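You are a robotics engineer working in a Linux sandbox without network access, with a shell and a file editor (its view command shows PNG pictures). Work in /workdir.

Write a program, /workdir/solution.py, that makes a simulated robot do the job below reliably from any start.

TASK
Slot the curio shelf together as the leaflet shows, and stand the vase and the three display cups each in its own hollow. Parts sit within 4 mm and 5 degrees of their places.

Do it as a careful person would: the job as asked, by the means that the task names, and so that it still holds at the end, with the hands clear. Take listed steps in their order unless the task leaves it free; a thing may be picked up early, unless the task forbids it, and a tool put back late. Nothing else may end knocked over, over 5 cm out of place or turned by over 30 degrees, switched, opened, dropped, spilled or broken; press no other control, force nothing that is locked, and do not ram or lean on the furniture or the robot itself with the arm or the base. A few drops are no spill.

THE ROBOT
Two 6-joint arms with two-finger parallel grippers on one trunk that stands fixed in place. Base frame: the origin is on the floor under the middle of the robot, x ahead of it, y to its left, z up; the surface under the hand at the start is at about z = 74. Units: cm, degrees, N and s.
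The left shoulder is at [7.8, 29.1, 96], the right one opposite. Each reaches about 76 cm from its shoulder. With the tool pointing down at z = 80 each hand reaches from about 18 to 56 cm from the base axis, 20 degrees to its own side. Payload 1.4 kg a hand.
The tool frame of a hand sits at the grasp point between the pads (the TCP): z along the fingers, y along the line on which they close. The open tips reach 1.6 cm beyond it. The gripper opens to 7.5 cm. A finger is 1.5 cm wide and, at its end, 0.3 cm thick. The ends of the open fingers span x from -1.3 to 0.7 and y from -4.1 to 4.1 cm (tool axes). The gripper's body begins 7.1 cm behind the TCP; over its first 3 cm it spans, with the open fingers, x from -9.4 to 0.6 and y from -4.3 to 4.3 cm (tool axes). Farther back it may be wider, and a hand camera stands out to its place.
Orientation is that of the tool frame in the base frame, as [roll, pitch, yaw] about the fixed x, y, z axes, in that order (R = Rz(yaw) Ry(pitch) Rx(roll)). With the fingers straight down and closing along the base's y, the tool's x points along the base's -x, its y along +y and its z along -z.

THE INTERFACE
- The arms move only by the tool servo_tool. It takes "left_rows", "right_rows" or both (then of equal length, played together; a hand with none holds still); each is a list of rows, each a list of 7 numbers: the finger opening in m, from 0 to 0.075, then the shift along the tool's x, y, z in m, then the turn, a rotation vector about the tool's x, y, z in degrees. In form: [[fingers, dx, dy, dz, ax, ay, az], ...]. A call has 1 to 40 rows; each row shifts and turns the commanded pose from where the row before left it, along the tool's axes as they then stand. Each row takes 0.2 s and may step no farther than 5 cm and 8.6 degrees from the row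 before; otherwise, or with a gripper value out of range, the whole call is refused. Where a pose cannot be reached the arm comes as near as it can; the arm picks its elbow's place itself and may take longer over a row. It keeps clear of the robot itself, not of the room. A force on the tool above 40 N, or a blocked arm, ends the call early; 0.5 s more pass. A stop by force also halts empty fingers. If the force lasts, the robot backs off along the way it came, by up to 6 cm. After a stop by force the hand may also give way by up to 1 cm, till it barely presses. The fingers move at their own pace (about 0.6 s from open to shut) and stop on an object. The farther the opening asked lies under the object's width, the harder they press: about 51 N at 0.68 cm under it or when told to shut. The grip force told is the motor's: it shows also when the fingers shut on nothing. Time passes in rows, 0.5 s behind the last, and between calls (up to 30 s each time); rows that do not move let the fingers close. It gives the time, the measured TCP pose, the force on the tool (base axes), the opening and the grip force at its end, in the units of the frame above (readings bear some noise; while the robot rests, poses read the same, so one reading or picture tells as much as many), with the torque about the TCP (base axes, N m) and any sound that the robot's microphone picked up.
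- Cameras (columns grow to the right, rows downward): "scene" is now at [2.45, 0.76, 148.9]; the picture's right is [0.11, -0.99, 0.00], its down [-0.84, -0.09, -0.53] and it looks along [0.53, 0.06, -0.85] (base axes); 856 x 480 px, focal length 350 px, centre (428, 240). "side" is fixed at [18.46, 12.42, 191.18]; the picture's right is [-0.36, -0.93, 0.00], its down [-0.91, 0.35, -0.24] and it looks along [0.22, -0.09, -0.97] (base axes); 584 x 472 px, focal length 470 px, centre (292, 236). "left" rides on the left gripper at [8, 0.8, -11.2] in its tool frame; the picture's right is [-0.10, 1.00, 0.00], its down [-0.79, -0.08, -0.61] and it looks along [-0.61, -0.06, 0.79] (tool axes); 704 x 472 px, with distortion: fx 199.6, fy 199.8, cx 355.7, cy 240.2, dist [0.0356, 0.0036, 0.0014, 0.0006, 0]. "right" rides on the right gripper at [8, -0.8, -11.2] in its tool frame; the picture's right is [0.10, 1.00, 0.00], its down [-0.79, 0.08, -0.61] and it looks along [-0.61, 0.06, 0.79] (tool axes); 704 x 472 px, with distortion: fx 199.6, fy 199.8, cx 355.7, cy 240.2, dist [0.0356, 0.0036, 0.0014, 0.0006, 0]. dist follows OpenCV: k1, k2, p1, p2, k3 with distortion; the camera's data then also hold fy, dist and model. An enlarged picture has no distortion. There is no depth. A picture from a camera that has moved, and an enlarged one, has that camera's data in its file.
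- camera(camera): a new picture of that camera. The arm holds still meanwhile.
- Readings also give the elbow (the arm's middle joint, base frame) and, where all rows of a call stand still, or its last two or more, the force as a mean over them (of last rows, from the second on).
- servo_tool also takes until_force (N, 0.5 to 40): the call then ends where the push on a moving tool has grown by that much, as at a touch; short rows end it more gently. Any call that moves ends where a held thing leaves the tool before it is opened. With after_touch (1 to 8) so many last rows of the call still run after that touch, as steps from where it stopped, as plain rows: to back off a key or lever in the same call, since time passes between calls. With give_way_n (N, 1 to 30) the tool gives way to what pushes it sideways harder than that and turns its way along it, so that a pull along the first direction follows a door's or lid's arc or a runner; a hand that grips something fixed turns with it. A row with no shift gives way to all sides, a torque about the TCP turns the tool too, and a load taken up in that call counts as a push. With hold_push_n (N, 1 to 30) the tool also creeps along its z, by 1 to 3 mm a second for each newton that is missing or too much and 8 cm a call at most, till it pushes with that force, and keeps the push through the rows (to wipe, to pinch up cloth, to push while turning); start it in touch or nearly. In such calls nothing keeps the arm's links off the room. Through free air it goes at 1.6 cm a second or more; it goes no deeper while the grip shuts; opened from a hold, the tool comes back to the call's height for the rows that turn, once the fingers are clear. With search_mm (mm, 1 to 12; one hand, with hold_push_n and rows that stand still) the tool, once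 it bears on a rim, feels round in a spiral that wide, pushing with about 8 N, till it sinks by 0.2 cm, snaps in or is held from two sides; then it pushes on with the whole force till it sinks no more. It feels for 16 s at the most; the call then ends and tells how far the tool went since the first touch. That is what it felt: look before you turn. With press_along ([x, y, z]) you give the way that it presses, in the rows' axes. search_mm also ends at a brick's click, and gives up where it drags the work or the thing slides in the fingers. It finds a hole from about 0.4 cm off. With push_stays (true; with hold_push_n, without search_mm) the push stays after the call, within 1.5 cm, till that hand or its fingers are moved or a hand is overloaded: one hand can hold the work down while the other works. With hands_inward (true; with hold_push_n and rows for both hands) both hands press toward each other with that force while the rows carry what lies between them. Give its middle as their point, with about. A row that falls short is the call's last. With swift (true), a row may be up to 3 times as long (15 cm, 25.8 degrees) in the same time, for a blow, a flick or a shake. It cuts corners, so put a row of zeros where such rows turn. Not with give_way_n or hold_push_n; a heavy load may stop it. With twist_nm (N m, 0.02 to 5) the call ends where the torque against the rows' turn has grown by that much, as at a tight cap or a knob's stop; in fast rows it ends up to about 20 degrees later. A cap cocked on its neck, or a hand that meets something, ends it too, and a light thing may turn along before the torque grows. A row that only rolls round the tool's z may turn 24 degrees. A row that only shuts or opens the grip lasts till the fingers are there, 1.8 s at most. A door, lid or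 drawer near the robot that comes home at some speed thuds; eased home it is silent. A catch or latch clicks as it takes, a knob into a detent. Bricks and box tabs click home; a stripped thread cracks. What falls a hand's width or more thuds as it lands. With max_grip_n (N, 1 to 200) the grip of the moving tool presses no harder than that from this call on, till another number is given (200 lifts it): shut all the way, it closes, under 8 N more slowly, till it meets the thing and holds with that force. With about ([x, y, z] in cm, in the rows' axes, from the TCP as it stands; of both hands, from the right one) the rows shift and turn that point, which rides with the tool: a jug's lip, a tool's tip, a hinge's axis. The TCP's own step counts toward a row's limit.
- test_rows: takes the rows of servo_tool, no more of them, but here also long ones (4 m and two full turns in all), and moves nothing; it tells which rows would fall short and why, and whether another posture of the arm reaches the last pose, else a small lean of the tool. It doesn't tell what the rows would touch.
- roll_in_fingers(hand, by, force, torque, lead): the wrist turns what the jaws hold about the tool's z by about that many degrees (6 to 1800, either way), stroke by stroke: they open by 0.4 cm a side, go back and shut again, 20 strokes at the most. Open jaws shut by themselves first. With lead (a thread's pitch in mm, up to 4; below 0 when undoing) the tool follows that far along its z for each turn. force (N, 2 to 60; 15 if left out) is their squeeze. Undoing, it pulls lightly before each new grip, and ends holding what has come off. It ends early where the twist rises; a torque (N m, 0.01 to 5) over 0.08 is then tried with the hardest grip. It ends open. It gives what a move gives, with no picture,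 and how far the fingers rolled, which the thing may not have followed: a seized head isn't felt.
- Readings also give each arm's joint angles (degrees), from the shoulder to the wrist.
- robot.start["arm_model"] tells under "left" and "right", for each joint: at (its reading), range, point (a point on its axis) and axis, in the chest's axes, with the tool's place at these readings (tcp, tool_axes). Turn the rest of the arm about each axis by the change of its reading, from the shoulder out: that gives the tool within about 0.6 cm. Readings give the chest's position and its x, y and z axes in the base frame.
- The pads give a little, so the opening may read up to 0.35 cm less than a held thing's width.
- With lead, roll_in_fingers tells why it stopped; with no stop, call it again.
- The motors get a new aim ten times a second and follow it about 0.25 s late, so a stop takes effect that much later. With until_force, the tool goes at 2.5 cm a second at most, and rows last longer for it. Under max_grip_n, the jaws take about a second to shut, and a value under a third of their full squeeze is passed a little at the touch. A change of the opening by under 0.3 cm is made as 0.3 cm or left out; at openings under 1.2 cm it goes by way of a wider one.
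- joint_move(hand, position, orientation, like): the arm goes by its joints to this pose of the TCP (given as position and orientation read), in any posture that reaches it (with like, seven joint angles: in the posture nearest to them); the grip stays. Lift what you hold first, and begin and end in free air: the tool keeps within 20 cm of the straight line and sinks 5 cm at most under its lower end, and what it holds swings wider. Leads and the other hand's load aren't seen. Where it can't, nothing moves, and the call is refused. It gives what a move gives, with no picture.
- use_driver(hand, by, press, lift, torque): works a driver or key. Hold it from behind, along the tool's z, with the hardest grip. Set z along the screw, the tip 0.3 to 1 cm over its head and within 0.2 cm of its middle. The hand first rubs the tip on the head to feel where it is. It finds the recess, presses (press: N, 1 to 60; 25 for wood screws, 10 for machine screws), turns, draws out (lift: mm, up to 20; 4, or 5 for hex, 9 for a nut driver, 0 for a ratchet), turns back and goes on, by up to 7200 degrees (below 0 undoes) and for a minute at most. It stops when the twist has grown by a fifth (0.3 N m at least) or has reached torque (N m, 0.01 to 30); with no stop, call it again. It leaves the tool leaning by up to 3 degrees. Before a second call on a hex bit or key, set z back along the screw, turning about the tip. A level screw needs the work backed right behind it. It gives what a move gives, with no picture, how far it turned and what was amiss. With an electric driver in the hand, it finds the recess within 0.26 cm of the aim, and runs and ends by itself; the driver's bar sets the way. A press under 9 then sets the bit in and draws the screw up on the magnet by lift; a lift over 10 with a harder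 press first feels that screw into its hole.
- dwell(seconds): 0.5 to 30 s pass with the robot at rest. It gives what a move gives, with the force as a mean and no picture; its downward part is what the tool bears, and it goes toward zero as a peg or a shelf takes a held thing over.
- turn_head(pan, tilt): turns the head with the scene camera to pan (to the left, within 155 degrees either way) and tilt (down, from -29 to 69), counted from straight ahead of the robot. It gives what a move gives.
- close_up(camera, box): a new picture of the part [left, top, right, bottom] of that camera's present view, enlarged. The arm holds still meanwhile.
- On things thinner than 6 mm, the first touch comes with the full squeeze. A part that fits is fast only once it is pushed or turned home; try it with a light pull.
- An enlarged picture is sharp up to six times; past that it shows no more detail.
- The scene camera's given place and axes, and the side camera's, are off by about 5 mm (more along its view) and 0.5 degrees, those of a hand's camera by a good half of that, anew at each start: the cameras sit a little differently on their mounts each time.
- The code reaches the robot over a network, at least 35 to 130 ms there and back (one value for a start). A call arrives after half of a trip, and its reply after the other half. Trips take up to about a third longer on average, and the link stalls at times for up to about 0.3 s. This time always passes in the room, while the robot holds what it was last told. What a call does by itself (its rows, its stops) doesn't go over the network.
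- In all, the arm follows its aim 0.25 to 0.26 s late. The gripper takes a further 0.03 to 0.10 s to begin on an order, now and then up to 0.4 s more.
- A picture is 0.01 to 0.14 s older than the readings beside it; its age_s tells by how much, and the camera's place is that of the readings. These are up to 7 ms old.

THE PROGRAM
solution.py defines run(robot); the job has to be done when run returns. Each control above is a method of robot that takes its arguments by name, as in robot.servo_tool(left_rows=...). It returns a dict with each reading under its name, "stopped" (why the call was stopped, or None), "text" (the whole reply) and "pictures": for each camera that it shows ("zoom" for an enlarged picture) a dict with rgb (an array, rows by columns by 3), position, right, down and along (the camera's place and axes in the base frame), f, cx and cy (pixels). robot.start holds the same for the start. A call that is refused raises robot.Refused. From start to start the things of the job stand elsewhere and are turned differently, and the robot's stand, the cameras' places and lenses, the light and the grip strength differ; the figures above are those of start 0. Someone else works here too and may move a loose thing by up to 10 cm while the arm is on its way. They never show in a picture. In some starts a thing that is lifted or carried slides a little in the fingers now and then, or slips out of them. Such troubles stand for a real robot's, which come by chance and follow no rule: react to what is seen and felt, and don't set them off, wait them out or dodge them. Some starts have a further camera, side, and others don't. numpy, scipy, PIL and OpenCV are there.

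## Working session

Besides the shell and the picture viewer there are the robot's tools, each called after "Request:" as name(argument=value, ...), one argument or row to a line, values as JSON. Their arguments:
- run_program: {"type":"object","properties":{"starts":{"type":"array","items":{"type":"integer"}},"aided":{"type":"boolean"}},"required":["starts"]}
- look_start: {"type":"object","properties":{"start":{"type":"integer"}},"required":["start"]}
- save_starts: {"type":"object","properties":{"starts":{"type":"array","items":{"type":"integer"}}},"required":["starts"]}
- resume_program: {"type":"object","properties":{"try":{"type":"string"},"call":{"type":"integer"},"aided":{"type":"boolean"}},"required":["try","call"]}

Start 0 reads:
time: 0.0
left_position: [29.33, 16.26, 100.73]
left_orientation: [179.7, 0.5, 179.5]
left_wrist_force: [0.2, 0.4, -0.3]
left_moment: [0.0, 0.0, 0.0]
left_width: 7.5
left_gripper_force: 0.1
left_joint angles: [26.7, 8.2, 0.0, 89.5, 82.0, 90.5, 26.2]
left_elbow: [11.2, 27.4, 122.1]
right_position: [28.69, -42.78, 98.78]
right_orientation: [-179.7, -0.4, 179.5]
right_wrist_force: [0.5, 0.0, -0.2]
right_moment: [0.01, -0.01, -0.02]
right_width: 7.5
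right_gripper_force: 0.0
right_joint angles: [-25.0, 6.2, 0.0, 96.3, 77.7, 90.5, -24.6]
right_elbow: [10.41, -32.09, 122.2]
chest position: [-0.0, -0.01, 96.01]
chest axes: [[1.0, 0.0, 0.0], [0.0, 1.0, 0.0], [0.0, 0.0, 1.0]]
head pan, tilt: [6.2, 57.9]
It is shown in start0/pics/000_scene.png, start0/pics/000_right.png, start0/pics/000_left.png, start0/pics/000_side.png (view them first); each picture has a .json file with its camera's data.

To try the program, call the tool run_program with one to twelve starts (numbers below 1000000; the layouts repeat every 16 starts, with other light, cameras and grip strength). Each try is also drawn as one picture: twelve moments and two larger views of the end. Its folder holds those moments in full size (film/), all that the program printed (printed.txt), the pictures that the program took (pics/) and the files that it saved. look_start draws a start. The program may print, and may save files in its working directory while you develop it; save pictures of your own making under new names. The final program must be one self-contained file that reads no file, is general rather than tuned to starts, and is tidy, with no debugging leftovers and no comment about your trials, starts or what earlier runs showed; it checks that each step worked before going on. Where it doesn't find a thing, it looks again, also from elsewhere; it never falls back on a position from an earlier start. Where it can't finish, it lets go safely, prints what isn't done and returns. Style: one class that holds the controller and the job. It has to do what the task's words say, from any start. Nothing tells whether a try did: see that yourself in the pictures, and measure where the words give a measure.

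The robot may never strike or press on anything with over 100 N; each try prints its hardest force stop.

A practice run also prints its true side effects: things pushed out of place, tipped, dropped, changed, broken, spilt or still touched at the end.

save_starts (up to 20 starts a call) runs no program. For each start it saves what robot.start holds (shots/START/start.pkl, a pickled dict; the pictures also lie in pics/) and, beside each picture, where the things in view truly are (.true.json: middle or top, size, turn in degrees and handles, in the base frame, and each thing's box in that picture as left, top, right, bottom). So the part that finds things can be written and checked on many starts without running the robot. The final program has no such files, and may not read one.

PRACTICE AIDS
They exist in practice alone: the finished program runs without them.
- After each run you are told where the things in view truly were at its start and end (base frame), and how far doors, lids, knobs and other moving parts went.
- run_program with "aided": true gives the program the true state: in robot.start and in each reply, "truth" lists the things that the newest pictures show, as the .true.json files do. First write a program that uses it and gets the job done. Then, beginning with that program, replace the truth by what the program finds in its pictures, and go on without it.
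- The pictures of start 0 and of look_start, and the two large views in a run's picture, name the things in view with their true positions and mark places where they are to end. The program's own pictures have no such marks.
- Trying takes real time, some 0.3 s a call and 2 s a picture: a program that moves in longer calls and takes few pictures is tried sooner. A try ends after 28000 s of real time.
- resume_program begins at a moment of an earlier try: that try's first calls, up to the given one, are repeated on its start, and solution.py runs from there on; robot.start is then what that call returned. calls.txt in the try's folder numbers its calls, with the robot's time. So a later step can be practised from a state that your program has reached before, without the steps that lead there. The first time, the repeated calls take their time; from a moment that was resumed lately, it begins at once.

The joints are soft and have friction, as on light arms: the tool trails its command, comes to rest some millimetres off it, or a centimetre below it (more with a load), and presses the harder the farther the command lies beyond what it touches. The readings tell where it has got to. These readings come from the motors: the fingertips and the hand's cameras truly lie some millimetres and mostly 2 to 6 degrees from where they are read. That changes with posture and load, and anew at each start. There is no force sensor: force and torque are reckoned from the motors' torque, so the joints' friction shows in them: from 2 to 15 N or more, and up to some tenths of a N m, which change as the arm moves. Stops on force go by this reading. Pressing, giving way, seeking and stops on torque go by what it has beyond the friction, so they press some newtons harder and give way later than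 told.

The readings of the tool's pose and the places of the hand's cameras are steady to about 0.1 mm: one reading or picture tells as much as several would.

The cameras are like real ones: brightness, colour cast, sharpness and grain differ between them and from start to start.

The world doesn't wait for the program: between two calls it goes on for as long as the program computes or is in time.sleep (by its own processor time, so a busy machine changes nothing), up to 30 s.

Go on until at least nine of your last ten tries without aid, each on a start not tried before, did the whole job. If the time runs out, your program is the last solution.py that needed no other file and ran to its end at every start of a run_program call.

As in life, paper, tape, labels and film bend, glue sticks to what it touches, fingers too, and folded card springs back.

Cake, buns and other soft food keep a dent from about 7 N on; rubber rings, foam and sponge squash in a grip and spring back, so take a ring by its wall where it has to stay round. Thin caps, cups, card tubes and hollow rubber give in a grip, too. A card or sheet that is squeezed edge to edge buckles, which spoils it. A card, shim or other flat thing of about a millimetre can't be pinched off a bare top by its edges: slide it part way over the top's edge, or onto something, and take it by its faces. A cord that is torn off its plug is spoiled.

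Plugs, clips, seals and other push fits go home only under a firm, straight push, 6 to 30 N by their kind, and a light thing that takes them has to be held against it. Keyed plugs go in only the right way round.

```bash
cd /workdir; ls -laR . | head -50; nproc; free -g; python3 -c "import numpy, scipy, cv2, PIL; print(numpy.__version__, scipy.__version__, cv2.__version__, PIL.__version__)"; cat start0/pics/*.json
```

```text
.:
total 16
drwxr-xr-x  4 agent agent 4096 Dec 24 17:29 .
drwxr-xr-x 22 root  root  4096 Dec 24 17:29 ..
drwxr-xr-x  2 agent agent 4096 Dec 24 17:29 pics
drwxr-xr-x  3 agent agent 4096 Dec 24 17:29 start0

./pics:
total 8
drwxr-xr-x 2 agent agent 4096 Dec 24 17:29 .
drwxr-xr-x 4 agent agent 4096 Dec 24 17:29 ..

./start0:
total 12
drwxr-xr-x 3 agent agent 4096 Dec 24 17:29 .
drwxr-xr-x 4 agent agent 4096 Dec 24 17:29 ..
drwxr-xr-x 2 agent agent 4096 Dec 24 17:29 pics

./start0/pics:
total 1936
drwxr-xr-x 2 agent agent   4096 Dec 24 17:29 .
drwxr-xr-x 3 agent agent   4096 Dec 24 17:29 ..
-rw-r--r-- 1 agent agent    274 Jan  1  1970 000_left.json
-rw-r--r-- 1 agent agent 500006 Jan  1  1970 000_left.png
-rw-r--r-- 1 agent agent    275 Jan  1  1970 000_right.json
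-rw-r--r-- 1 agent agent 458281 Jan  1  1970 000_right.png
-rw-r--r-- 1 agent agent    193 Jan  1  1970 000_scene.json
-rw-r--r-- 1 agent agent 564372 Jan  1  1970 000_scene.png
-rw-r--r-- 1 agent agent    195 Jan  1  1970 000_side.json
-rw-r--r-- 1 agent agent 428068 Jan  1  1970 000_side.png
2
               total        used        free      shared  buff/cache   available
Mem:               3           0           3           0           0           3
Swap:              0           0           0
2.3.5 1.16.1 4.12.0 12.3.0
{"position": [21.33, 17.05, 111.86], "right": [0.1042, 0.9945, 0.0055], "down": [0.7816, -0.0853, 0.6178], "along": [0.6149, -0.0601, -0.7863], "f": 199.6, "cx": 355.7, "cy": 240.2, "fy": 199.8, "dist": [0.0356, 0.0036, 0.0014, 0.0006, 0], "model": "radial", "age_s": 0.019}{"position": [20.82, -43.32, 110.02], "right": [-0.0907, 0.9959, -0.0054], "down": [0.7923, 0.0755, 0.6055], "along": [0.6034, 0.0506, -0.7958], "f": 199.6, "cx": 355.7, "cy": 240.2, "fy": 199.8, "dist": [0.0356, 0.0036, 0.0014, 0.0006, 0], "model": "radial", "age_s": 0.034}{"position": [2.45, 0.76, 148.9], "right": [0.1084, -0.9941, 0.0], "down": [-0.8421, -0.0918, -0.5315], "along": [0.5283, 0.0576, -0.8471], "f": 350.1, "cx": 428.0, "cy": 240.0, "age_s": 0.021}{"position": [18.46, 12.42, 191.18], "right": [-0.3587, -0.9335, 0.0], "down": [-0.9063, 0.3482, -0.2397], "along": [0.2237, -0.086, -0.9709], "f": 470.3, "cx": 292.0, "cy": 236.0, "age_s": 0.09}
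```

View /workdir/start0/pics/000_scene.png

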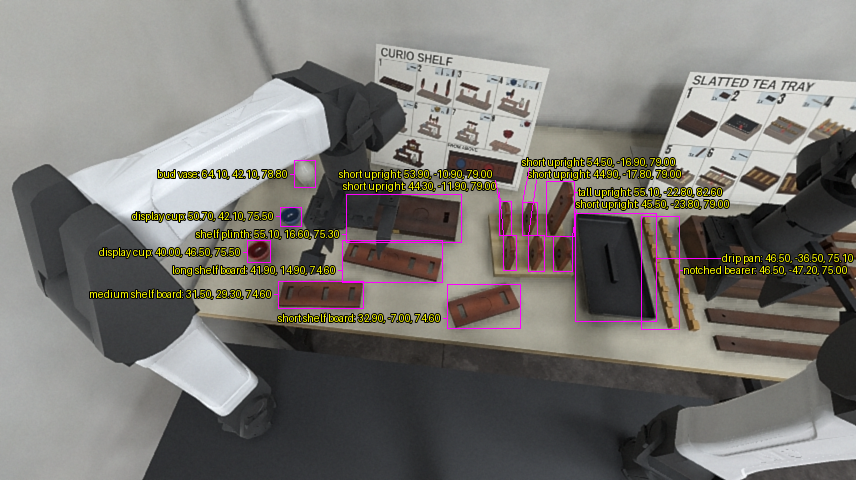

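View /workdir/start0/pics/000_right.png

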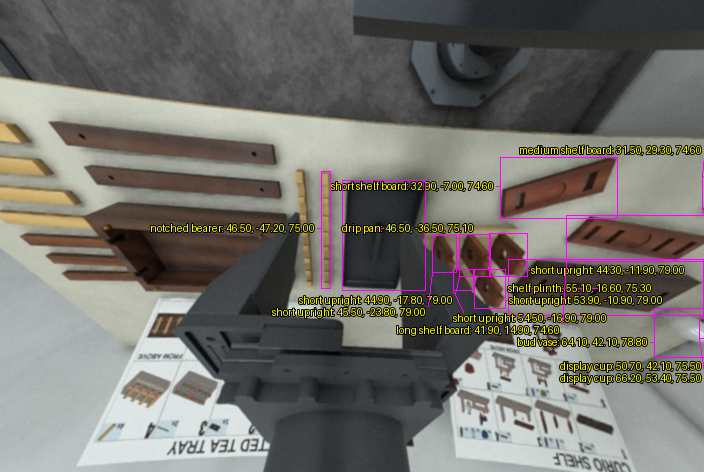

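View /workdir/start0/pics/000_left.png

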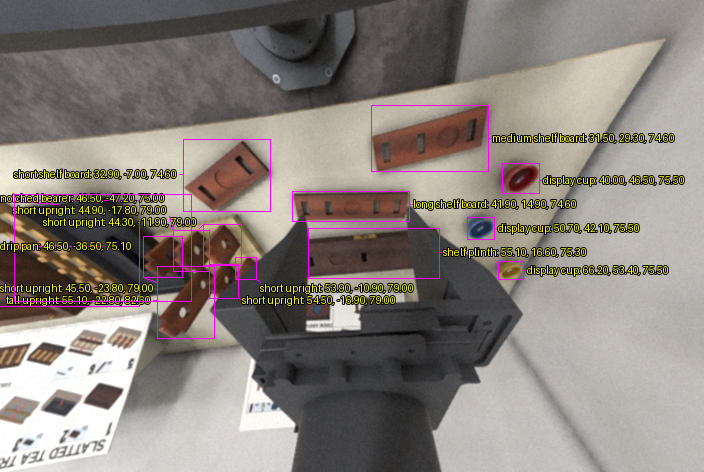

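View /workdir/start0/pics/000_side.png

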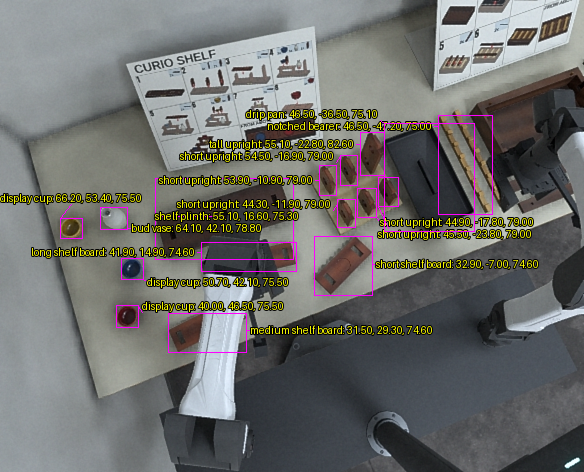

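Request:
save_starts(
  starts=[0,1,2,3,4,5,6,7,8,9,10,11,12,13,14,15],
)

```text
shots/0: start.pkl, pics/000_scene.true.json, pics/000_right.true.json, pics/000_left.true.json, pics/000_side.true.json
shots/1: start.pkl, pics/000_scene.true.json, pics/000_right.true.json, pics/000_left.true.json, pics/000_side.true.json
shots/2: start.pkl, pics/000_scene.true.json, pics/000_right.true.json, pics/000_left.true.json, pics/000_side.true.json
shots/3: start.pkl, pics/000_scene.true.json, pics/000_right.true.json, pics/000_left.true.json, pics/000_side.true.json
shots/4: start.pkl, pics/000_scene.true.json, pics/000_right.true.json, pics/000_left.true.json, pics/000_side.true.json
shots/5: start.pkl, pics/000_scene.true.json, pics/000_right.true.json, pics/000_left.true.json, pics/000_side.true.json
shots/6: start.pkl, pics/000_scene.true.json, pics/000_right.true.json, pics/000_left.true.json, pics/000_side.true.json
shots/7: start.pkl, pics/000_scene.true.json, pics/000_right.true.json, pics/000_left.true.json, pics/000_side.true.json
shots/8: start.pkl, pics/000_scene.true.json, pics/000_right.true.json, pics/000_left.true.json, pics/000_side.true.json
shots/9: start.pkl, pics/000_scene.true.json, pics/000_right.true.json, pics/000_left.true.json, pics/000_side.true.json
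shots/10: start.pkl, pics/000_scene.true.json, pics/000_right.true.json, pics/000_left.true.json, pics/000_side.true.json
shots/11: start.pkl, pics/000_scene.true.json, pics/000_right.true.json, pics/000_left.true.json, pics/000_side.true.json
shots/12: start.pkl, pics/000_scene.true.json, pics/000_right.true.json, pics/000_left.true.json, pics/000_side.true.json
shots/13: start.pkl, pics/000_scene.true.json, pics/000_right.true.json, pics/000_left.true.json, pics/000_side.true.json
shots/14: start.pkl, pics/000_scene.true.json, pics/000_right.true.json, pics/000_left.true.json, pics/000_side.true.json
shots/15: start.pkl, pics/000_scene.true.json, pics/000_right.true.json, pics/000_left.true.json, pics/000_side.true.json
```

```bash
cd /workdir; ls -R shots/0 shots/1; cat shots/0/pics/000_scene.true.json; echo; python3 -c "
import pickle
d=pickle.load(open('shots/0/start.pkl','rb'))
for k,v in d.items():
    if k=='pictures':
        for c,p in v.items(): print(c,{a:(b.shape if a=='rgb' else b) for a,b in p.items()})
    else: print(k,':',v)
"
```

```text
shots/0:
pics
start.pkl

shots/0/pics:
000_left.json
000_left.png
000_left.true.json
000_right.json
000_right.png
000_right.true.json
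000_scene.json
000_scene.png
000_scene.true.json
000_side.json
000_side.png
000_side.true.json

shots/1:
pics
start.pkl

shots/1/pics:
000_left.json
000_left.png
000_left.true.json
000_right.json
000_right.png
000_right.true.json
000_scene.json
000_scene.png
000_scene.true.json
000_side.json
000_side.png
000_side.true.json
{"time_s": 0.0, "things": [{"name": "shelf plinth", "centre": [55.1, 16.6, 75.3], "size": [33.0, 11.0, 2.6], "yaw": -93.0, "tilt": 0, "foot_top_z": [74.0, 76.6], "box": [346, 194, 461, 242]}, {"name": "short upright", "centre": [44.3, -11.9, 79.0], "size": [1.2, 5.8, 8.8], "yaw": -84.0, "tilt": 0, "foot_top_z": [74.6, 83.4], "box": [503, 235, 516, 270]}, {"name": "short upright", "centre": [44.9, -17.8, 79.0], "size": [1.2, 5.8, 8.8], "yaw": -84.0, "tilt": 0, "foot_top_z": [74.6, 83.4], "box": [528, 235, 544, 271]}, {"name": "short upright", "centre": [45.5, -23.8, 79.0], "size": [1.2, 5.8, 8.8], "yaw": -84.0, "tilt": 0, "foot_top_z": [74.6, 83.4], "box": [553, 236, 572, 271]}, {"name": "short upright", "centre": [53.9, -10.9, 79.0], "size": [1.2, 5.8, 8.8], "yaw": -84.0, "tilt": 0, "foot_top_z": [74.6, 83.4], "box": [499, 201, 511, 235]}, {"name": "short upright", "centre": [54.5, -16.9, 79.0], "size": [1.2, 5.8, 8.8], "yaw": -84.0, "tilt": 0, "foot_top_z": [74.6, 83.4], "box": [522, 202, 537, 235]}, {"name": "tall upright", "centre": [55.1, -22.8, 82.6], "size": [1.2, 5.8, 16.0], "yaw": -84.0, "tilt": 0, "foot_top_z": [74.6, 90.6], "box": [546, 181, 574, 236]}, {"name": "medium shelf board", "centre": [31.5, 29.3, 74.6], "size": [18.0, 5.8, 1.2], "yaw": -85.0, "tilt": 0, "foot_top_z": [74.0, 75.2], "box": [278, 281, 363, 308]}, {"name": "display cup", "centre": [50.7, 42.1, 75.5], "size": [5.1, 5.1, 2.9], "yaw": 132.0, "tilt": 0, "foot_top_z": [74.0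, 76.9], "box": [280, 207, 301, 226]}, {"name": "long shelf board", "centre": [41.9, 14.9, 74.6], "size": [23.0, 5.8, 1.2], "yaw": -97.0, "tilt": 0, "foot_top_z": [74.0, 75.2], "box": [342, 240, 442, 282]}, {"name": "display cup", "centre": [66.2, 53.4, 75.5], "size": [5.1, 5.1, 2.9], "yaw": 97.0, "tilt": 0, "foot_top_z": [74.0, 76.9]}, {"name": "short shelf board", "centre": [32.9, -7.0, 74.6], "size": [15.0, 5.8, 1.2], "yaw": -66.0, "tilt": 0, "foot_top_z": [74.0, 75.2], "box": [447, 284, 520, 328]}, {"name": "display cup", "centre": [40.0, 46.5, 75.5], "size": [5.1, 5.1, 2.9], "yaw": 42.0, "tilt": 0, "foot_top_z": [74.0, 76.9], "box": [247, 240, 270, 262]}, {"name": "bud vase", "centre": [64.1, 42.1, 78.8], "size": [5.0, 5.0, 9.6], "yaw": 5.0, "tilt": 0, "foot_top_z": [74.0, 83.6], "box": [294, 160, 315, 187]}, {"name": "notched bearer", "centre": [46.5, -47.2, 75.0], "size": [28.6, 1.2, 2.0], "yaw": 0.0, "tilt": 0, "foot_top_z": [74.0, 76.0], "box": [641, 216, 679, 329]}, {"name": "drip pan", "centre": [46.5, -36.5, 75.1], "size": [26.8, 13.8, 2.3], "yaw": 0.0, "tilt": 0, "foot_top_z": [74.0, 76.3], "box": [575, 213, 656, 321]}]}
stopped : None
text : time: 0.0
left_position: [29.33, 16.26, 100.73]
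left_orientation: [179.7, 0.5, 179.5]
left_wrist_force: [0.2, 0.4, -0.3]
left_moment: [0.0, 0.0, 0.0]
left_width: 7.5
left_gripper_force: 0.1
left_joint angles: [26.7, 8.2, 0.0, 89.5, 82.0, 90.5, 26.2]
left_elbow: [11.2, 27.4, 122.1]
right_position: [28.69, -42.78, 98.78]
right_orientation: [-179.7, -0.4, 179.5]
right_wrist_force: [0.5, 0.0, -0.2]
right_moment: [0.01, -0.01, -0.02]
right_width: 7.5
right_gripper_force: 0.0
right_joint angles: [-25.0, 6.2, 0.0, 96.3, 77.7, 90.5, -24.6]
right_elbow: [10.41, -32.09, 122.2]
chest position: [-0.0, -0.01, 96.01]
chest axes: [[1.0, 0.0, 0.0], [0.0, 1.0, 0.0], [0.0, 0.0, 1.0]]
head pan, tilt: [6.2, 57.9]
time : 0.0
left_position : [29.33, 16.26, 100.73]
left_orientation : [179.7, 0.5, 179.5]
left_wrist_force : [0.2, 0.4, -0.3]
left_moment : [0.0, 0.0, 0.0]
left_width : 7.5
left_gripper_force : 0.1
left_joint angles : [26.7, 8.2, 0.0, 89.5, 82.0, 90.5, 26.2]
left_elbow : [11.2, 27.4, 122.1]
right_position : [28.69, -42.78, 98.78]
right_orientation : [-179.7, -0.4, 179.5]
right_wrist_force : [0.5, 0.0, -0.2]
right_moment : [0.01, -0.01, -0.02]
right_width : 7.5
right_gripper_force : 0.0
right_joint angles : [-25.0, 6.2, 0.0, 96.3, 77.7, 90.5, -24.6]
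right_elbow : [10.41, -32.09, 122.2]
chest position : [-0.0, -0.01, 96.01]
chest axes : [[1.0, 0.0, 0.0], [0.0, 1.0, 0.0], [0.0, 0.0, 1.0]]
head pan, tilt : [6.2, 57.9]
scene {'position': array([  2.45,   0.76, 148.9 ]), 'right': array([ 0.1084, -0.9941,  0.    ]), 'down': array([-0.8421, -0.0918, -0.5315]), 'along': array([ 0.5283,  0.0576, -0.8471]), 'f': 350.1, 'cx': 428.0, 'cy': 240.0, 'age_s': 0.021, 'rgb': (480, 856, 3)}
right {'position': array([ 20.82, -43.32, 110.02]), 'right': array([-0.0907,  0.9959, -0.0054]), 'down': array([0.7923, 0.0755, 0.6055]), 'along': array([ 0.6034,  0.0506, -0.7958]), 'f': 199.6, 'cx': 355.7, 'cy': 240.2, 'fy': 199.8, 'dist': array([0.0356, 0.0036, 0.0014, 0.0006, 0.    ]), 'model': 'radial', 'age_s': 0.034, 'rgb': (472, 704, 3)}
left {'position': array([ 21.33,  17.05, 111.86]), 'right': array([0.1042, 0.9945, 0.0055]), 'down': array([ 0.7816, -0.0853,  0.6178]), 'along': array([ 0.6149, -0.0601, -0.7863]), 'f': 199.6, 'cx': 355.7, 'cy': 240.2, 'fy': 199.8, 'dist': array([0.0356, 0.0036, 0.0014, 0.0006, 0.    ]), 'model': 'radial', 'age_s': 0.019, 'rgb': (472, 704, 3)}
side {'position': array([ 18.46,  12.42, 191.18]), 'right': array([-0.3587, -0.9335,  0.    ]), 'down': array([-0.9063,  0.3482, -0.2397]), 'along': array([ 0.2237, -0.086 , -0.9709]), 'f': 470.3, 'cx': 292.0, 'cy': 236.0, 'age_s': 0.09, 'rgb': (472, 584, 3)}
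arm_model : {'left': {'at': [26.69, 8.22, 0.0, 89.47, 82.05, 90.5, 26.23], 'range': [[-148.0, 173.0], [-88.0, 118.0], [0.0, 0.0], [2.0, 175.0], [-88.0, 88.0], [2.0, 178.0], [-118.0, 118.0]], 'point': [[6.0, 30.0, -4.09], [7.79, 29.1, 0.0], [7.79, 29.1, 0.0], [11.16, 27.4, 26.13], [33.57, 16.14, 28.8], [37.13, 14.35, 21.42], [33.63, 16.14, 17.87]], 'axis': [[0.0, 0.0, -1.0], [0.4492, 0.8934, 0.0], [0.0, 0.0, 0.0], [0.4492, 0.8934, 0.0], [0.4492, 0.8934, 0.0], [0.8934, -0.4492, 0.0046], [-0.008, -0.0057, 1.0]], 'slides': [False, False, False, False, False, False, False], 'tcp': [29.33, 16.25, 4.73], 'tool_axes': [[-0.9999, 0.008, -0.008], [0.008, 1.0, 0.0057], [0.008, 0.0057, -1.0]]}, 'right': {'at': [-25.03, 6.22, 0.0, 96.34, 77.72, 90.45, -24.58], 'range': [[-148.0, 173.0], [-88.0, 118.0], [0.0, 0.0], [2.0, 175.0], [-88.0, 88.0], [2.0, 178.0], [-118.0, 118.0]], 'point': [[6.0, -30.0, -4.09], [7.81, -30.84, 0.0], [7.81, -30.84, 0.0], [10.41, -32.05, 26.24], [33.26, -42.72, 26.77], [36.8, -44.38, 19.35], [33.19, -42.73, 15.84]], 'axis': [[0.0, 0.0, 1.0], [0.4231, 0.9061, 0.0], [0.0, 0.0, 0.0], [0.4231, 0.9061, 0.0], [0.4231, 0.9061, 0.0], [-0.9061, 0.4231, 0.005], [-0.0079, -0.0051, -1.0]], 'slides': [False, False, False, False, False, False, False], 'tcp': [28.69, -42.76, 2.78], 'tool_axes': [[-0.9999, 0.0079, 0.0079], [0.0078, 1.0, -0.0051], [-0.0079, -0.0051, -1.0]]}}
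```

```bash
cd /workdir; mkdir -p v; cat > lib0.py <<'E'
import pickle, json, glob, numpy as np, cv2
def load(s): return pickle.load(open(f'shots/{s}/start.pkl','rb'))
def truth(s):
    out={}
    for f in glob.glob(f'shots/{s}/pics/*.true.json'):
        for t in json.load(open(f))['things']:
            out[(t['name'],tuple(t['centre']))]=t
    return list(out.values())
E
python3 -c "
from lib0 import *
for k in range(2):
    ims=[load(s)['pictures']['scene']['rgb'] for s in range(8*k,8*k+8)]
    print([i.shape for i in ims])
    ims=[cv2.resize(i,(856,480)) for i in ims]
    m=np.vstack([np.hstack(ims[2*i:2*i+2]) for i in range(4)])
    cv2.imwrite(f'v/m{k}.png',m[:,:,::-1])
for s in range(16):
    d=load(s)
    print('---',s,list(d['pictures']),d['left_position'],d['right_position'],d['chest position'],d['head pan, tilt'])
    for t in sorted(truth(s),key=lambda t:t['name']):
        print('   ',t['name'],t['centre'],t['size'],t['yaw'],t['tilt'], {k:v for k,v in t.items() if k not in ('name','centre','size','yaw','tilt','box','foot_top_z')})
"
```

```text
[(480, 856, 3), (480, 856, 3), (480, 856, 3), (480, 856, 3), (480, 856, 3), (480, 856, 3), (480, 856, 3), (480, 856, 3)]
[(480, 856, 3), (480, 856, 3), (480, 856, 3), (480, 856, 3), (480, 856, 3), (480, 856, 3), (480, 856, 3), (480, 856, 3)]
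--- 0 ['scene', 'right', 'left', 'side'] [29.33, 16.26, 100.73] [28.69, -42.78, 98.78] [-0.0, -0.01, 96.01] [6.2, 57.9]
    bud vase [64.1, 42.1, 78.8] [5.0, 5.0, 9.6] 5.0 0 {}
    display cup [50.7, 42.1, 75.5] [5.1, 5.1, 2.9] 132.0 0 {}
    display cup [66.2, 53.4, 75.5] [5.1, 5.1, 2.9] 97.0 0 {}
    display cup [40.0, 46.5, 75.5] [5.1, 5.1, 2.9] 42.0 0 {}
    drip pan [46.5, -36.5, 75.1] [26.8, 13.8, 2.3] 0.0 0 {}
    long shelf board [41.9, 14.9, 74.6] [23.0, 5.8, 1.2] -97.0 0 {}
    medium shelf board [31.5, 29.3, 74.6] [18.0, 5.8, 1.2] -85.0 0 {}
    notched bearer [46.5, -47.2, 75.0] [28.6, 1.2, 2.0] 0.0 0 {}
    shelf plinth [55.1, 16.6, 75.3] [33.0, 11.0, 2.6] -93.0 0 {}
    short shelf board [32.9, -7.0, 74.6] [15.0, 5.8, 1.2] -66.0 0 {}
    short upright [44.3, -11.9, 79.0] [1.2, 5.8, 8.8] -84.0 0 {}
    short upright [44.9, -17.8, 79.0] [1.2, 5.8, 8.8] -84.0 0 {}
    short upright [45.5, -23.8, 79.0] [1.2, 5.8, 8.8] -84.0 0 {}
    short upright [53.9, -10.9, 79.0] [1.2, 5.8, 8.8] -84.0 0 {}
    short upright [54.5, -16.9, 79.0] [1.2, 5.8, 8.8] -84.0 0 {}
    tall upright [55.1, -22.8, 82.6] [1.2, 5.8, 16.0] -84.0 0 {}
--- 1 ['scene', 'right', 'left', 'side'] [30.82, 12.88, 96.55] [25.38, -46.93, 96.38] [-0.0, 0.01, 96.0] [18.1, 53.2]
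    bud vase [49.6, 30.0, 78.8] [5.0, 5.0, 9.6] 106.0 0 {}
    display cup [31.3, 37.8, 75.5] [5.1, 5.1, 2.9] 71.0 0 {}
    display cup [41.1, 35.1, 75.5] [5.1, 5.1, 2.9] 78.0 0 {}
    display cup [59.4, 34.4, 75.5] [5.1, 5.1, 2.9] -121.0 0 {}
    drip pan [46.5, -46.5, 75.1] [26.8, 13.8, 2.3] 0.0 0 {}
    long shelf board [40.7, 6.9, 74.6] [23.0, 5.8, 1.2] -92.0 0 {}
    medium shelf board [31.1, 14.6, 74.6] [18.0, 5.8, 1.2] -93.0 0 {}
    notched bearer [46.5, -57.2, 75.0] [28.6, 1.2, 2.0] 0.0 0 {}
    shelf plinth [56.6, 3.7, 75.3] [33.0, 11.0, 2.6] -99.0 0 {}
    short shelf board [32.5, -6.6, 74.6] [15.0, 5.8, 1.2] -89.0 0 {}
    short upright [35.7, -18.7, 79.0] [1.2, 5.8, 8.8] -91.0 0 {}
    short upright [35.6, -24.7, 79.0] [1.2, 5.8, 8.8] -91.0 0 {}
    short upright [35.6, -30.7, 79.0] [1.2, 5.8, 8.8] -91.0 0 {}
    short upright [45.3, -18.8, 79.0] [1.2, 5.8, 8.8] -91.0 0 {}
    short upright [45.2, -24.8, 79.0] [1.2, 5.8, 8.8] -91.0 0 {}
    tall upright [45.2, -30.8, 82.6] [1.2, 5.8, 16.0] -91.0 0 {}
--- 2 ['scene', 'right', 'left', 'side'] [34.13, 20.25, 96.51] [27.08, -45.41, 96.3] [0.01, -0.01, 96.01] [0.2, 59.9]
    bud vase [46.7, 33.2, 78.8] [5.0, 5.0, 9.6] 48.0 0 {}
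    display cup [36.3, 38.1, 75.5] [5.1, 5.1, 2.9] -69.0 0 {}
    display cup [69.0, 32.7, 75.5] [5.1, 5.1, 2.9] 167.0 0 {}
    display cup [65.3, 43.3, 75.5] [5.1, 5.1, 2.9] -31.0 0 {}
    drip pan [46.5, -41.5, 75.1] [26.8, 13.8, 2.3] 0.0 0 {}
    long shelf board [41.6, 12.4, 74.6] [23.0, 5.8, 1.2] -85.0 0 {}
    medium shelf board [29.2, 16.7, 74.6] [18.0, 5.8, 1.2] -89.0 0 {}
    notched bearer [46.5, -52.2, 75.0] [28.6, 1.2, 2.0] 0.0 0 {}
    shelf plinth [56.1, 6.8, 75.3] [33.0, 11.0, 2.6] -81.0 0 {}
    short shelf board [31.2, -10.5, 74.6] [15.0, 5.8, 1.2] -102.0 0 {}
    short upright [41.9, -15.8, 79.0] [1.2, 5.8, 8.8] -91.0 0 {}
    short upright [41.8, -21.8, 79.0] [1.2, 5.8, 8.8] -91.0 0 {}
    short upright [41.6, -27.8, 79.0] [1.2, 5.8, 8.8] -91.0 0 {}
    short upright [51.5, -16.0, 79.0] [1.2, 5.8, 8.8] -91.0 0 {}
    short upright [51.4, -22.0, 79.0] [1.2, 5.8, 8.8] -91.0 0 {}
    tall upright [51.2, -28.0, 82.6] [1.2, 5.8, 16.0] -91.0 0 {}
--- 3 ['scene', 'right', 'left', 'side'] [26.3, 6.61, 96.64] [25.13, -47.87, 100.06] [0.0, -0.0, 96.02] [9.7, 67.1]
    bud vase [70.8, 38.8, 78.8] [5.0, 5.0, 9.6] 83.0 0 {}
    display cup [53.7, 26.5, 75.5] [5.1, 5.1, 2.9] -76.0 0 {}
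    display cup [50.9, 42.6, 75.5] [5.1, 5.1, 2.9] 112.0 0 {}
    display cup [30.4, 34.4, 75.5] [5.1, 5.1, 2.9] 47.0 0 {}
    drip pan [41.5, -46.5, 75.1] [26.8, 13.8, 2.3] 0.0 0 {}
    long shelf board [36.3, 5.8, 74.6] [23.0, 5.8, 1.2] -100.0 0 {}
    medium shelf board [25.7, 19.0, 74.6] [18.0, 5.8, 1.2] -98.0 0 {}
    notched bearer [41.5, -57.2, 75.0] [28.6, 1.2, 2.0] 0.0 0 {}
    shelf plinth [52.2, 2.6, 75.3] [33.0, 11.0, 2.6] -88.0 0 {}
    short shelf board [24.9, -7.8, 74.6] [15.0, 5.8, 1.2] -96.0 0 {}
    short upright [41.3, -19.8, 79.0] [1.2, 5.8, 8.8] -100.0 0 {}
    short upright [40.3, -25.7, 79.0] [1.2, 5.8, 8.8] -100.0 0 {}
    short upright [39.3, -31.6, 79.0] [1.2, 5.8, 8.8] -100.0 0 {}
    short upright [50.8, -21.4, 79.0] [1.2, 5.8, 8.8] -100.0 0 {}
    short upright [49.8, -27.3, 79.0] [1.2, 5.8, 8.8] -100.0 0 {}
    tall upright [48.8, -33.2, 82.6] [1.2, 5.8, 16.0] -100.0 0 {}
--- 4 ['scene', 'right', 'left', 'side'] [28.29, 18.03, 102.25] [28.73, -42.33, 100.41] [-0.01, -0.01, 96.0] [12.7, 49.6]
    bud vase [81.2, 45.4, 78.8] [5.0, 5.0, 9.6] 18.0 0 {}
    display cup [35.3, 46.6, 75.5] [5.1, 5.1, 2.9] 167.0 0 {}
    display cup [53.2, 51.9, 75.5] [5.1, 5.1, 2.9] 99.0 0 {}
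    display cup [51.5, 43.9, 75.5] [5.1, 5.1, 2.9] 75.0 0 {}
    drip pan [51.5, -36.5, 75.1] [26.8, 13.8, 2.3] 0.0 0 {}
    long shelf board [48.0, 20.8, 74.6] [23.0, 5.8, 1.2] -97.0 0 {}
    medium shelf board [38.5, 28.9, 74.6] [18.0, 5.8, 1.2] -91.0 0 {}
    notched bearer [51.5, -47.2, 75.0] [28.6, 1.2, 2.0] 0.0 0 {}
    shelf plinth [60.1, 18.4, 75.3] [33.0, 11.0, 2.6] 92.0 0 {}
    short shelf board [42.3, 1.6, 74.6] [15.0, 5.8, 1.2] 166.0 0 {}
    short upright [43.8, -10.4, 79.0] [1.2, 5.8, 8.8] -83.0 0 {}
    short upright [44.5, -16.4, 79.0] [1.2, 5.8, 8.8] -83.0 0 {}
    short upright [45.1, -22.3, 79.0] [1.2, 5.8, 8.8] -83.0 0 {}
    short upright [53.3, -9.3, 79.0] [1.2, 5.8, 8.8] -83.0 0 {}
    short upright [54.0, -15.3, 79.0] [1.2, 5.8, 8.8] -83.0 0 {}
    tall upright [54.7, -21.3, 82.6] [1.2, 5.8, 16.0] -83.0 0 {}
--- 5 ['scene', 'right', 'left', 'side'] [30.24, 14.58, 96.43] [31.17, -11.37, 96.56] [-0.01, 0.01, 96.0] [10.8, 60.5]
    bud vase [33.5, 41.7, 78.8] [5.0, 5.0, 9.6] 50.0 0 {}
    display cup [63.6, 29.2, 75.5] [5.1, 5.1, 2.9] -159.0 0 {}
    display cup [49.0, 29.9, 75.5] [5.1, 5.1, 2.9] 29.0 0 {}
    display cup [55.6, 41.0, 75.5] [5.1, 5.1, 2.9] -172.0 0 {}
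    drip pan [46.5, -46.5, 75.1] [26.8, 13.8, 2.3] 0.0 0 {}
    long shelf board [40.9, 3.5, 74.6] [23.0, 5.8, 1.2] -89.0 0 {}
    medium shelf board [37.0, 27.0, 74.6] [18.0, 5.8, 1.2] 106.0 0 {}
    shelf plinth [56.0, 5.5, 75.3] [33.0, 11.0, 2.6] -72.0 0 {}
    short shelf board [32.1, -2.3, 74.6] [15.0, 5.8, 1.2] -91.0 0 {}
    short upright [44.0, -17.4, 79.0] [1.2, 5.8, 8.8] -107.0 0 {}
    short upright [42.3, -23.2, 79.0] [1.2, 5.8, 8.8] -107.0 0 {}
    short upright [40.5, -28.9, 79.0] [1.2, 5.8, 8.8] -107.0 0 {}
    short upright [53.2, -20.2, 79.0] [1.2, 5.8, 8.8] -107.0 0 {}
    short upright [51.5, -25.9, 79.0] [1.2, 5.8, 8.8] -107.0 0 {}
    slotted block [46.9, -24.6, 75.0] [18.0, 17.0, 2.0] -107.0 0 {}
    tall upright [49.7, -31.7, 82.6] [1.2, 5.8, 16.0] -107.0 0 {}
--- 6 ['scene', 'right', 'left', 'side'] [30.27, 14.32, 96.53] [26.53, -46.45, 96.26] [0.02, 0.01, 96.01] [7.8, 52.4]
    bud vase [72.2, 31.1, 78.8] [5.0, 5.0, 9.6] 90.0 0 {}
    display cup [39.2, 29.3, 75.5] [5.1, 5.1, 2.9] 60.0 0 {}
    display cup [43.6, 45.2, 75.5] [5.1, 5.1, 2.9] -166.0 0 {}
    display cup [64.6, 38.1, 75.5] [5.1, 5.1, 2.9] 144.0 0 {}
    drip pan [46.5, -41.5, 75.1] [26.8, 13.8, 2.3] 0.0 0 {}
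    long shelf board [42.1, 4.8, 74.6] [23.0, 5.8, 1.2] -87.0 0 {}
    medium shelf board [30.0, 24.4, 74.6] [18.0, 5.8, 1.2] -86.0 0 {}
    notched bearer [46.5, -52.2, 75.0] [28.6, 1.2, 2.0] 0.0 0 {}
    shelf plinth [56.4, 7.8, 75.3] [33.0, 11.0, 2.6] -82.0 0 {}
    short shelf board [30.8, -1.2, 74.6] [15.0, 5.8, 1.2] -99.0 0 {}
    short upright [44.9, -17.8, 79.0] [1.2, 5.8, 8.8] -85.0 0 {}
    short upright [45.4, -23.8, 79.0] [1.2, 5.8, 8.8] -85.0 0 {}
    short upright [46.0, -29.8, 79.0] [1.2, 5.8, 8.8] -85.0 0 {}
    short upright [54.4, -16.9, 79.0] [1.2, 5.8, 8.8] -85.0 0 {}
    short upright [55.0, -22.9, 79.0] [1.2, 5.8, 8.8] -85.0 0 {}
    tall upright [55.5, -28.9, 82.6] [1.2, 5.8, 16.0] -85.0 0 {}
--- 7 ['scene', 'right', 'left', 'side'] [32.06, 8.54, 96.6] [23.36, -49.16, 98.86] [0.01, -0.01, 96.0] [-1.4, 53.9]
    bud vase [48.0, 24.6, 78.8] [5.0, 5.0, 9.6] 24.0 0 {}
    display cup [38.8, 23.6, 75.5] [5.1, 5.1, 2.9] -150.0 0 {}
    display cup [32.8, 33.2, 75.5] [5.1, 5.1, 2.9] -109.0 0 {}
    display cup [61.1, 27.8, 75.5] [5.1, 5.1, 2.9] 41.0 0 {}
    drip pan [46.5, -51.5, 75.1] [26.8, 13.8, 2.3] 0.0 0 {}
    long shelf board [40.0, 3.7, 74.6] [23.0, 5.8, 1.2] -87.0 0 {}
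    medium shelf board [30.8, 9.2, 74.6] [18.0, 5.8, 1.2] -93.0 0 {}
    notched bearer [46.5, -62.2, 75.0] [28.6, 1.2, 2.0] 0.0 0 {}
    shelf plinth [56.7, -2.1, 75.3] [33.0, 11.0, 2.6] -77.0 0 {}
    short shelf board [29.0, -13.8, 74.6] [15.0, 5.8, 1.2] 91.0 0 {}
    short upright [43.5, -26.5, 79.0] [1.2, 5.8, 8.8] -98.0 0 {}
    short upright [42.7, -32.4, 79.0] [1.2, 5.8, 8.8] -98.0 0 {}
    short upright [41.9, -38.3, 79.0] [1.2, 5.8, 8.8] -98.0 0 {}
    short upright [53.0, -27.7, 79.0] [1.2, 5.8, 8.8] -98.0 0 {}
    short upright [52.2, -33.7, 79.0] [1.2, 5.8, 8.8] -98.0 0 {}
    tall upright [51.4, -39.6, 82.6] [1.2, 5.8, 16.0] -98.0 0 {}
--- 8 ['scene', 'right', 'left', 'side'] [30.95, 24.56, 99.83] [28.75, -41.83, 96.26] [0.0, -0.0, 95.99] [25.5, 61.4]
    bud vase [41.9, 51.0, 78.8] [5.0, 5.0, 9.6] -19.0 0 {}
    display cup [33.7, 51.8, 75.5] [5.1, 5.1, 2.9] 29.0 0 {}
    display cup [57.1, 41.8, 75.5] [5.1, 5.1, 2.9] 175.0 0 {}
    display cup [60.6, 54.3, 75.5] [5.1, 5.1, 2.9] 47.0 0 {}
    drip pan [46.5, -36.5, 75.1] [26.8, 13.8, 2.3] 0.0 0 {}
    long shelf board [41.3, 21.6, 74.6] [23.0, 5.8, 1.2] -92.0 0 {}
    medium shelf board [32.0, 27.6, 74.6] [18.0, 5.8, 1.2] 83.0 0 {}
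    notched bearer [46.5, -47.2, 75.0] [28.6, 1.2, 2.0] 0.0 0 {}
    shelf plinth [55.1, 14.4, 75.3] [33.0, 11.0, 2.6] -99.0 0 {}
    short shelf board [33.0, 9.0, 74.6] [15.0, 5.8, 1.2] -92.0 0 {}
    short upright [34.8, -11.9, 79.0] [1.2, 5.8, 8.8] -76.0 0 {}
    short upright [36.3, -17.7, 79.0] [1.2, 5.8, 8.8] -76.0 0 {}
    short upright [37.8, -23.5, 79.0] [1.2, 5.8, 8.8] -76.0 0 {}
    short upright [44.1, -9.5, 79.0] [1.2, 5.8, 8.8] -76.0 0 {}
    short upright [45.6, -15.3, 79.0] [1.2, 5.8, 8.8] -76.0 0 {}
    tall upright [47.1, -21.1, 82.6] [1.2, 5.8, 16.0] -76.0 0 {}
--- 9 ['scene', 'right', 'left', 'side'] [26.74, 4.77, 99.71] [33.55, -20.72, 96.54] [0.01, 0.02, 96.01] [-9.5, 58.3]
    bud vase [45.6, 31.3, 78.8] [5.0, 5.0, 9.6] -1.0 0 {}
    display cup [61.1, 29.0, 75.5] [5.1, 5.1, 2.9] -64.0 0 {}
    display cup [69.0, 23.7, 75.5] [5.1, 5.1, 2.9] 85.0 0 {}
    display cup [72.2, 32.2, 75.5] [5.1, 5.1, 2.9] 121.0 0 {}
    drip pan [51.5, -51.5, 75.1] [26.8, 13.8, 2.3] 0.0 0 {}
    long shelf board [49.5, -2.4, 74.6] [23.0, 5.8, 1.2] -78.0 0 {}
    medium shelf board [39.6, 10.1, 74.6] [18.0, 5.8, 1.2] -90.0 0 {}
    shelf plinth [62.6, 2.3, 75.3] [33.0, 11.0, 2.6] -87.0 0 {}
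    short shelf board [37.2, -12.1, 74.6] [15.0, 5.8, 1.2] -79.0 0 {}
    short upright [38.5, -26.4, 79.0] [1.2, 5.8, 8.8] -93.0 0 {}
    short upright [38.1, -32.4, 79.0] [1.2, 5.8, 8.8] -93.0 0 {}
    short upright [37.8, -38.4, 79.0] [1.2, 5.8, 8.8] -93.0 0 {}
    short upright [48.0, -26.9, 79.0] [1.2, 5.8, 8.8] -93.0 0 {}
    short upright [47.7, -32.9, 79.0] [1.2, 5.8, 8.8] -93.0 0 {}
    slotted block [42.9, -32.7, 75.0] [18.0, 17.0, 2.0] -93.0 0 {}
    tall upright [47.4, -38.9, 82.6] [1.2, 5.8, 16.0] -93.0 0 {}
--- 10 ['scene', 'right', 'left', 'side'] [32.3, 9.18, 96.53] [25.59, -47.39, 100.97] [-0.01, -0.0, 95.98] [-0.4, 54.2]
    bud vase [64.8, 40.2, 78.8] [5.0, 5.0, 9.6] 72.0 0 {}
    display cup [41.8, 28.9, 75.5] [5.1, 5.1, 2.9] -66.0 0 {}
    display cup [69.9, 27.7, 75.5] [5.1, 5.1, 2.9] -15.0 0 {}
    display cup [50.6, 28.9, 75.5] [5.1, 5.1, 2.9] -50.0 0 {}
    drip pan [46.5, -46.5, 75.1] [26.8, 13.8, 2.3] 0.0 0 {}
    long shelf board [40.8, 4.6, 74.6] [23.0, 5.8, 1.2] -92.0 0 {}
    medium shelf board [32.0, 20.5, 74.6] [18.0, 5.8, 1.2] -85.0 0 {}
    notched bearer [46.5, -57.2, 75.0] [28.6, 1.2, 2.0] 0.0 0 {}
    shelf plinth [55.0, 6.0, 75.3] [33.0, 11.0, 2.6] -79.0 0 {}
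    short shelf board [31.7, -13.5, 74.6] [15.0, 5.8, 1.2] -89.0 0 {}
    short upright [44.8, -20.4, 79.0] [1.2, 5.8, 8.8] -78.0 0 {}
    short upright [46.1, -26.3, 79.0] [1.2, 5.8, 8.8] -78.0 0 {}
    short upright [47.3, -32.2, 79.0] [1.2, 5.8, 8.8] -78.0 0 {}
    short upright [54.2, -18.4, 79.0] [1.2, 5.8, 8.8] -78.0 0 {}
    short upright [55.4, -24.3, 79.0] [1.2, 5.8, 8.8] -78.0 0 {}
    tall upright [56.7, -30.2, 82.6] [1.2, 5.8, 16.0] -78.0 0 {}
--- 11 ['scene', 'right', 'left', 'side'] [34.65, 18.91, 96.5] [27.91, -44.39, 96.4] [-0.0, 0.02, 96.0] [21.8, 58.5]
    bud vase [62.4, 43.3, 78.8] [5.0, 5.0, 9.6] 124.0 0 {}
    display cup [42.2, 24.3, 75.5] [5.1, 5.1, 2.9] -83.0 0 {}
    display cup [35.7, 51.8, 75.5] [5.1, 5.1, 2.9] -35.0 0 {}
    display cup [48.4, 39.4, 75.5] [5.1, 5.1, 2.9] 125.0 0 {}
    long shelf board [64.0, 12.0, 74.6] [23.0, 5.8, 1.2] 90.0 0 {}
    medium shelf board [33.0, 17.1, 74.6] [18.0, 5.8, 1.2] -101.0 0 {}
    notched bearer [46.5, -47.2, 75.0] [28.6, 1.2, 2.0] 0.0 0 {}
    notched bearer [46.5, -51.5, 75.0] [28.6, 1.2, 2.0] 0.0 0 {}
    shelf plinth [53.0, 14.0, 75.3] [33.0, 11.0, 2.6] -90.0 0 {}
    short shelf board [32.8, -5.3, 74.6] [15.0, 5.8, 1.2] -76.0 0 {}
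    short upright [53.1, -11.1, 79.0] [1.2, 5.8, 8.8] -94.0 0 {}
    short upright [52.6, -17.1, 79.0] [1.2, 5.8, 8.8] -94.0 0 {}
    short upright [52.2, -23.1, 79.0] [1.2, 5.8, 8.8] -94.0 0 {}
    short upright [62.7, -11.9, 79.0] [1.2, 5.8, 8.8] -94.0 0 {}
    short upright [62.2, -17.8, 79.0] [1.2, 5.8, 8.8] -94.0 0 {}
    tall upright [61.8, -23.8, 82.6] [1.2, 5.8, 16.0] -94.0 0 {}
--- 12 ['scene', 'right', 'left', 'side'] [30.6, 13.49, 96.5] [26.76, -45.61, 101.68] [0.0, -0.0, 96.0] [2.9, 57.2]
    bud vase [51.3, 34.1, 78.8] [5.0, 5.0, 9.6] 152.0 0 {}
    display cup [42.0, 29.8, 75.5] [5.1, 5.1, 2.9] -32.0 0 {}
    display cup [29.8, 41.4, 75.5] [5.1, 5.1, 2.9] -80.0 0 {}
    display cup [48.2, 44.0, 75.5] [5.1, 5.1, 2.9] -143.0 0 {}
    drip pan [36.5, -46.5, 75.1] [26.8, 13.8, 2.3] 0.0 0 {}
    long shelf board [36.0, 3.5, 74.6] [23.0, 5.8, 1.2] -91.0 0 {}
    medium shelf board [22.3, 10.0, 74.6] [18.0, 5.8, 1.2] -106.0 0 {}
    notched bearer [36.5, -57.2, 75.0] [28.6, 1.2, 2.0] 0.0 0 {}
    shelf plinth [49.4, 7.3, 75.3] [33.0, 11.0, 2.6] 93.0 0 {}
    short shelf board [20.1, -9.2, 74.6] [15.0, 5.8, 1.2] -103.0 0 {}
    short upright [39.8, -17.5, 79.0] [1.2, 5.8, 8.8] -74.0 0 {}
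    short upright [41.4, -23.3, 79.0] [1.2, 5.8, 8.8] -74.0 0 {}
    short upright [43.1, -29.0, 79.0] [1.2, 5.8, 8.8] -74.0 0 {}
    short upright [49.1, -14.9, 79.0] [1.2, 5.8, 8.8] -74.0 0 {}
    short upright [50.7, -20.7, 79.0] [1.2, 5.8, 8.8] -74.0 0 {}
    tall upright [52.3, -26.5, 82.6] [1.2, 5.8, 16.0] -74.0 0 {}
--- 13 ['scene', 'right', 'left', 'side'] [25.11, 47.66, 102.17] [27.55, -44.93, 96.31] [-0.02, -0.0, 95.99] [15.6, 62.7]
    bud vase [48.1, 48.1, 78.8] [5.0, 5.0, 9.6] -41.0 0 {}
    display cup [49.8, 28.2, 75.5] [5.1, 5.1, 2.9] -87.0 0 {}
    display cup [63.9, 47.4, 75.5] [5.1, 5.1, 2.9] 11.0 0 {}
    display cup [62.9, 36.6, 75.5] [5.1, 5.1, 2.9] -169.0 0 {}
    long shelf board [47.1, 11.4, 74.6] [23.0, 5.8, 1.2] -94.0 0 {}
    medium shelf board [35.8, 25.6, 74.6] [18.0, 5.8, 1.2] -94.0 0 {}
    notched bearer [51.5, -47.2, 75.0] [28.6, 1.2, 2.0] 0.0 0 {}
    notched bearer [51.5, -51.5, 75.0] [28.6, 1.2, 2.0] 0.0 0 {}
    shelf plinth [59.8, 11.2, 75.3] [33.0, 11.0, 2.6] -91.0 0 {}
    short shelf board [37.3, 6.6, 74.6] [15.0, 5.8, 1.2] -100.0 0 {}
    short upright [42.1, -12.1, 79.0] [1.2, 5.8, 8.8] -84.0 0 {}
    short upright [42.7, -18.1, 79.0] [1.2, 5.8, 8.8] -84.0 0 {}
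    short upright [43.4, -24.0, 79.0] [1.2, 5.8, 8.8] -84.0 0 {}
    short upright [51.6, -11.1, 79.0] [1.2, 5.8, 8.8] -84.0 0 {}
    short upright [52.3, -17.1, 79.0] [1.2, 5.8, 8.8] -84.0 0 {}
    tall upright [52.9, -23.0, 82.6] [1.2, 5.8, 16.0] -84.0 0 {}
--- 14 ['scene', 'right', 'left', 'side'] [33.31, 28.55, 96.46] [29.0, -41.36, 98.87] [0.01, -0.01, 95.99] [18.2, 62.0]
    bud vase [31.0, 40.8, 78.8] [5.0, 5.0, 9.6] 22.0 0 {}
    display cup [25.9, 54.2, 75.5] [5.1, 5.1, 2.9] -167.0 0 {}
    display cup [40.3, 50.7, 75.5] [5.1, 5.1, 2.9] 106.0 0 {}
    display cup [56.3, 52.3, 75.5] [5.1, 5.1, 2.9] 93.0 0 {}
    drip pan [41.5, -36.5, 75.1] [26.8, 13.8, 2.3] 0.0 0 {}
    long shelf board [48.5, 38.5, 74.6] [23.0, 5.8, 1.2] -162.0 0 {}
    medium shelf board [26.0, 24.9, 74.6] [18.0, 5.8, 1.2] -89.0 0 {}
    notched bearer [41.5, -47.2, 75.0] [28.6, 1.2, 2.0] 0.0 0 {}
    shelf plinth [50.2, 11.7, 75.3] [33.0, 11.0, 2.6] 104.0 0 {}
    short shelf board [32.7, -1.0, 74.6] [15.0, 5.8, 1.2] 57.0 0 {}
    short upright [47.8, -10.8, 79.0] [1.2, 5.8, 8.8] -96.0 0 {}
    short upright [47.2, -16.8, 79.0] [1.2, 5.8, 8.8] -96.0 0 {}
    short upright [46.6, -22.7, 79.0] [1.2, 5.8, 8.8] -96.0 0 {}
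    short upright [57.3, -11.7, 79.0] [1.2, 5.8, 8.8] -96.0 0 {}
    short upright [56.7, -17.7, 79.0] [1.2, 5.8, 8.8] -96.0 0 {}
    tall upright [56.2, -23.7, 82.6] [1.2, 5.8, 16.0] -96.0 0 {}
--- 15 ['scene', 'right', 'left', 'side'] [25.69, 46.84, 96.22] [26.58, -45.51, 96.35] [-0.01, -0.0, 95.97] [10.2, 56.5]
    bud vase [54.9, 40.4, 78.8] [5.0, 5.0, 9.6] 80.0 0 {}
    display cup [57.5, 30.3, 75.5] [5.1, 5.1, 2.9] 22.0 0 {}
    display cup [40.9, 46.3, 75.5] [5.1, 5.1, 2.9] -6.0 0 {}
    display cup [28.3, 43.0, 75.5] [5.1, 5.1, 2.9] -160.0 0 {}
    drip pan [41.5, -41.5, 75.1] [26.8, 13.8, 2.3] 0.0 0 {}
    long shelf board [36.5, 2.8, 74.6] [23.0, 5.8, 1.2] -86.0 0 {}
    medium shelf board [33.4, 31.8, 74.6] [18.0, 5.8, 1.2] 177.0 0 {}
    notched bearer [41.5, -52.2, 75.0] [28.6, 1.2, 2.0] 0.0 0 {}
    shelf plinth [51.5, 7.6, 75.3] [33.0, 11.0, 2.6] -79.0 0 {}
    short shelf board [28.2, -15.7, 74.6] [15.0, 5.8, 1.2] 89.0 0 {}
    short upright [43.7, -14.4, 79.0] [1.2, 5.8, 8.8] -91.0 0 {}
    short upright [43.5, -20.4, 79.0] [1.2, 5.8, 8.8] -91.0 0 {}
    short upright [43.4, -26.4, 79.0] [1.2, 5.8, 8.8] -91.0 0 {}
    short upright [53.3, -14.6, 79.0] [1.2, 5.8, 8.8] -91.0 0 {}
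    short upright [53.1, -20.6, 79.0] [1.2, 5.8, 8.8] -91.0 0 {}
    tall upright [53.0, -26.6, 82.6] [1.2, 5.8, 16.0] -91.0 0 {}
```

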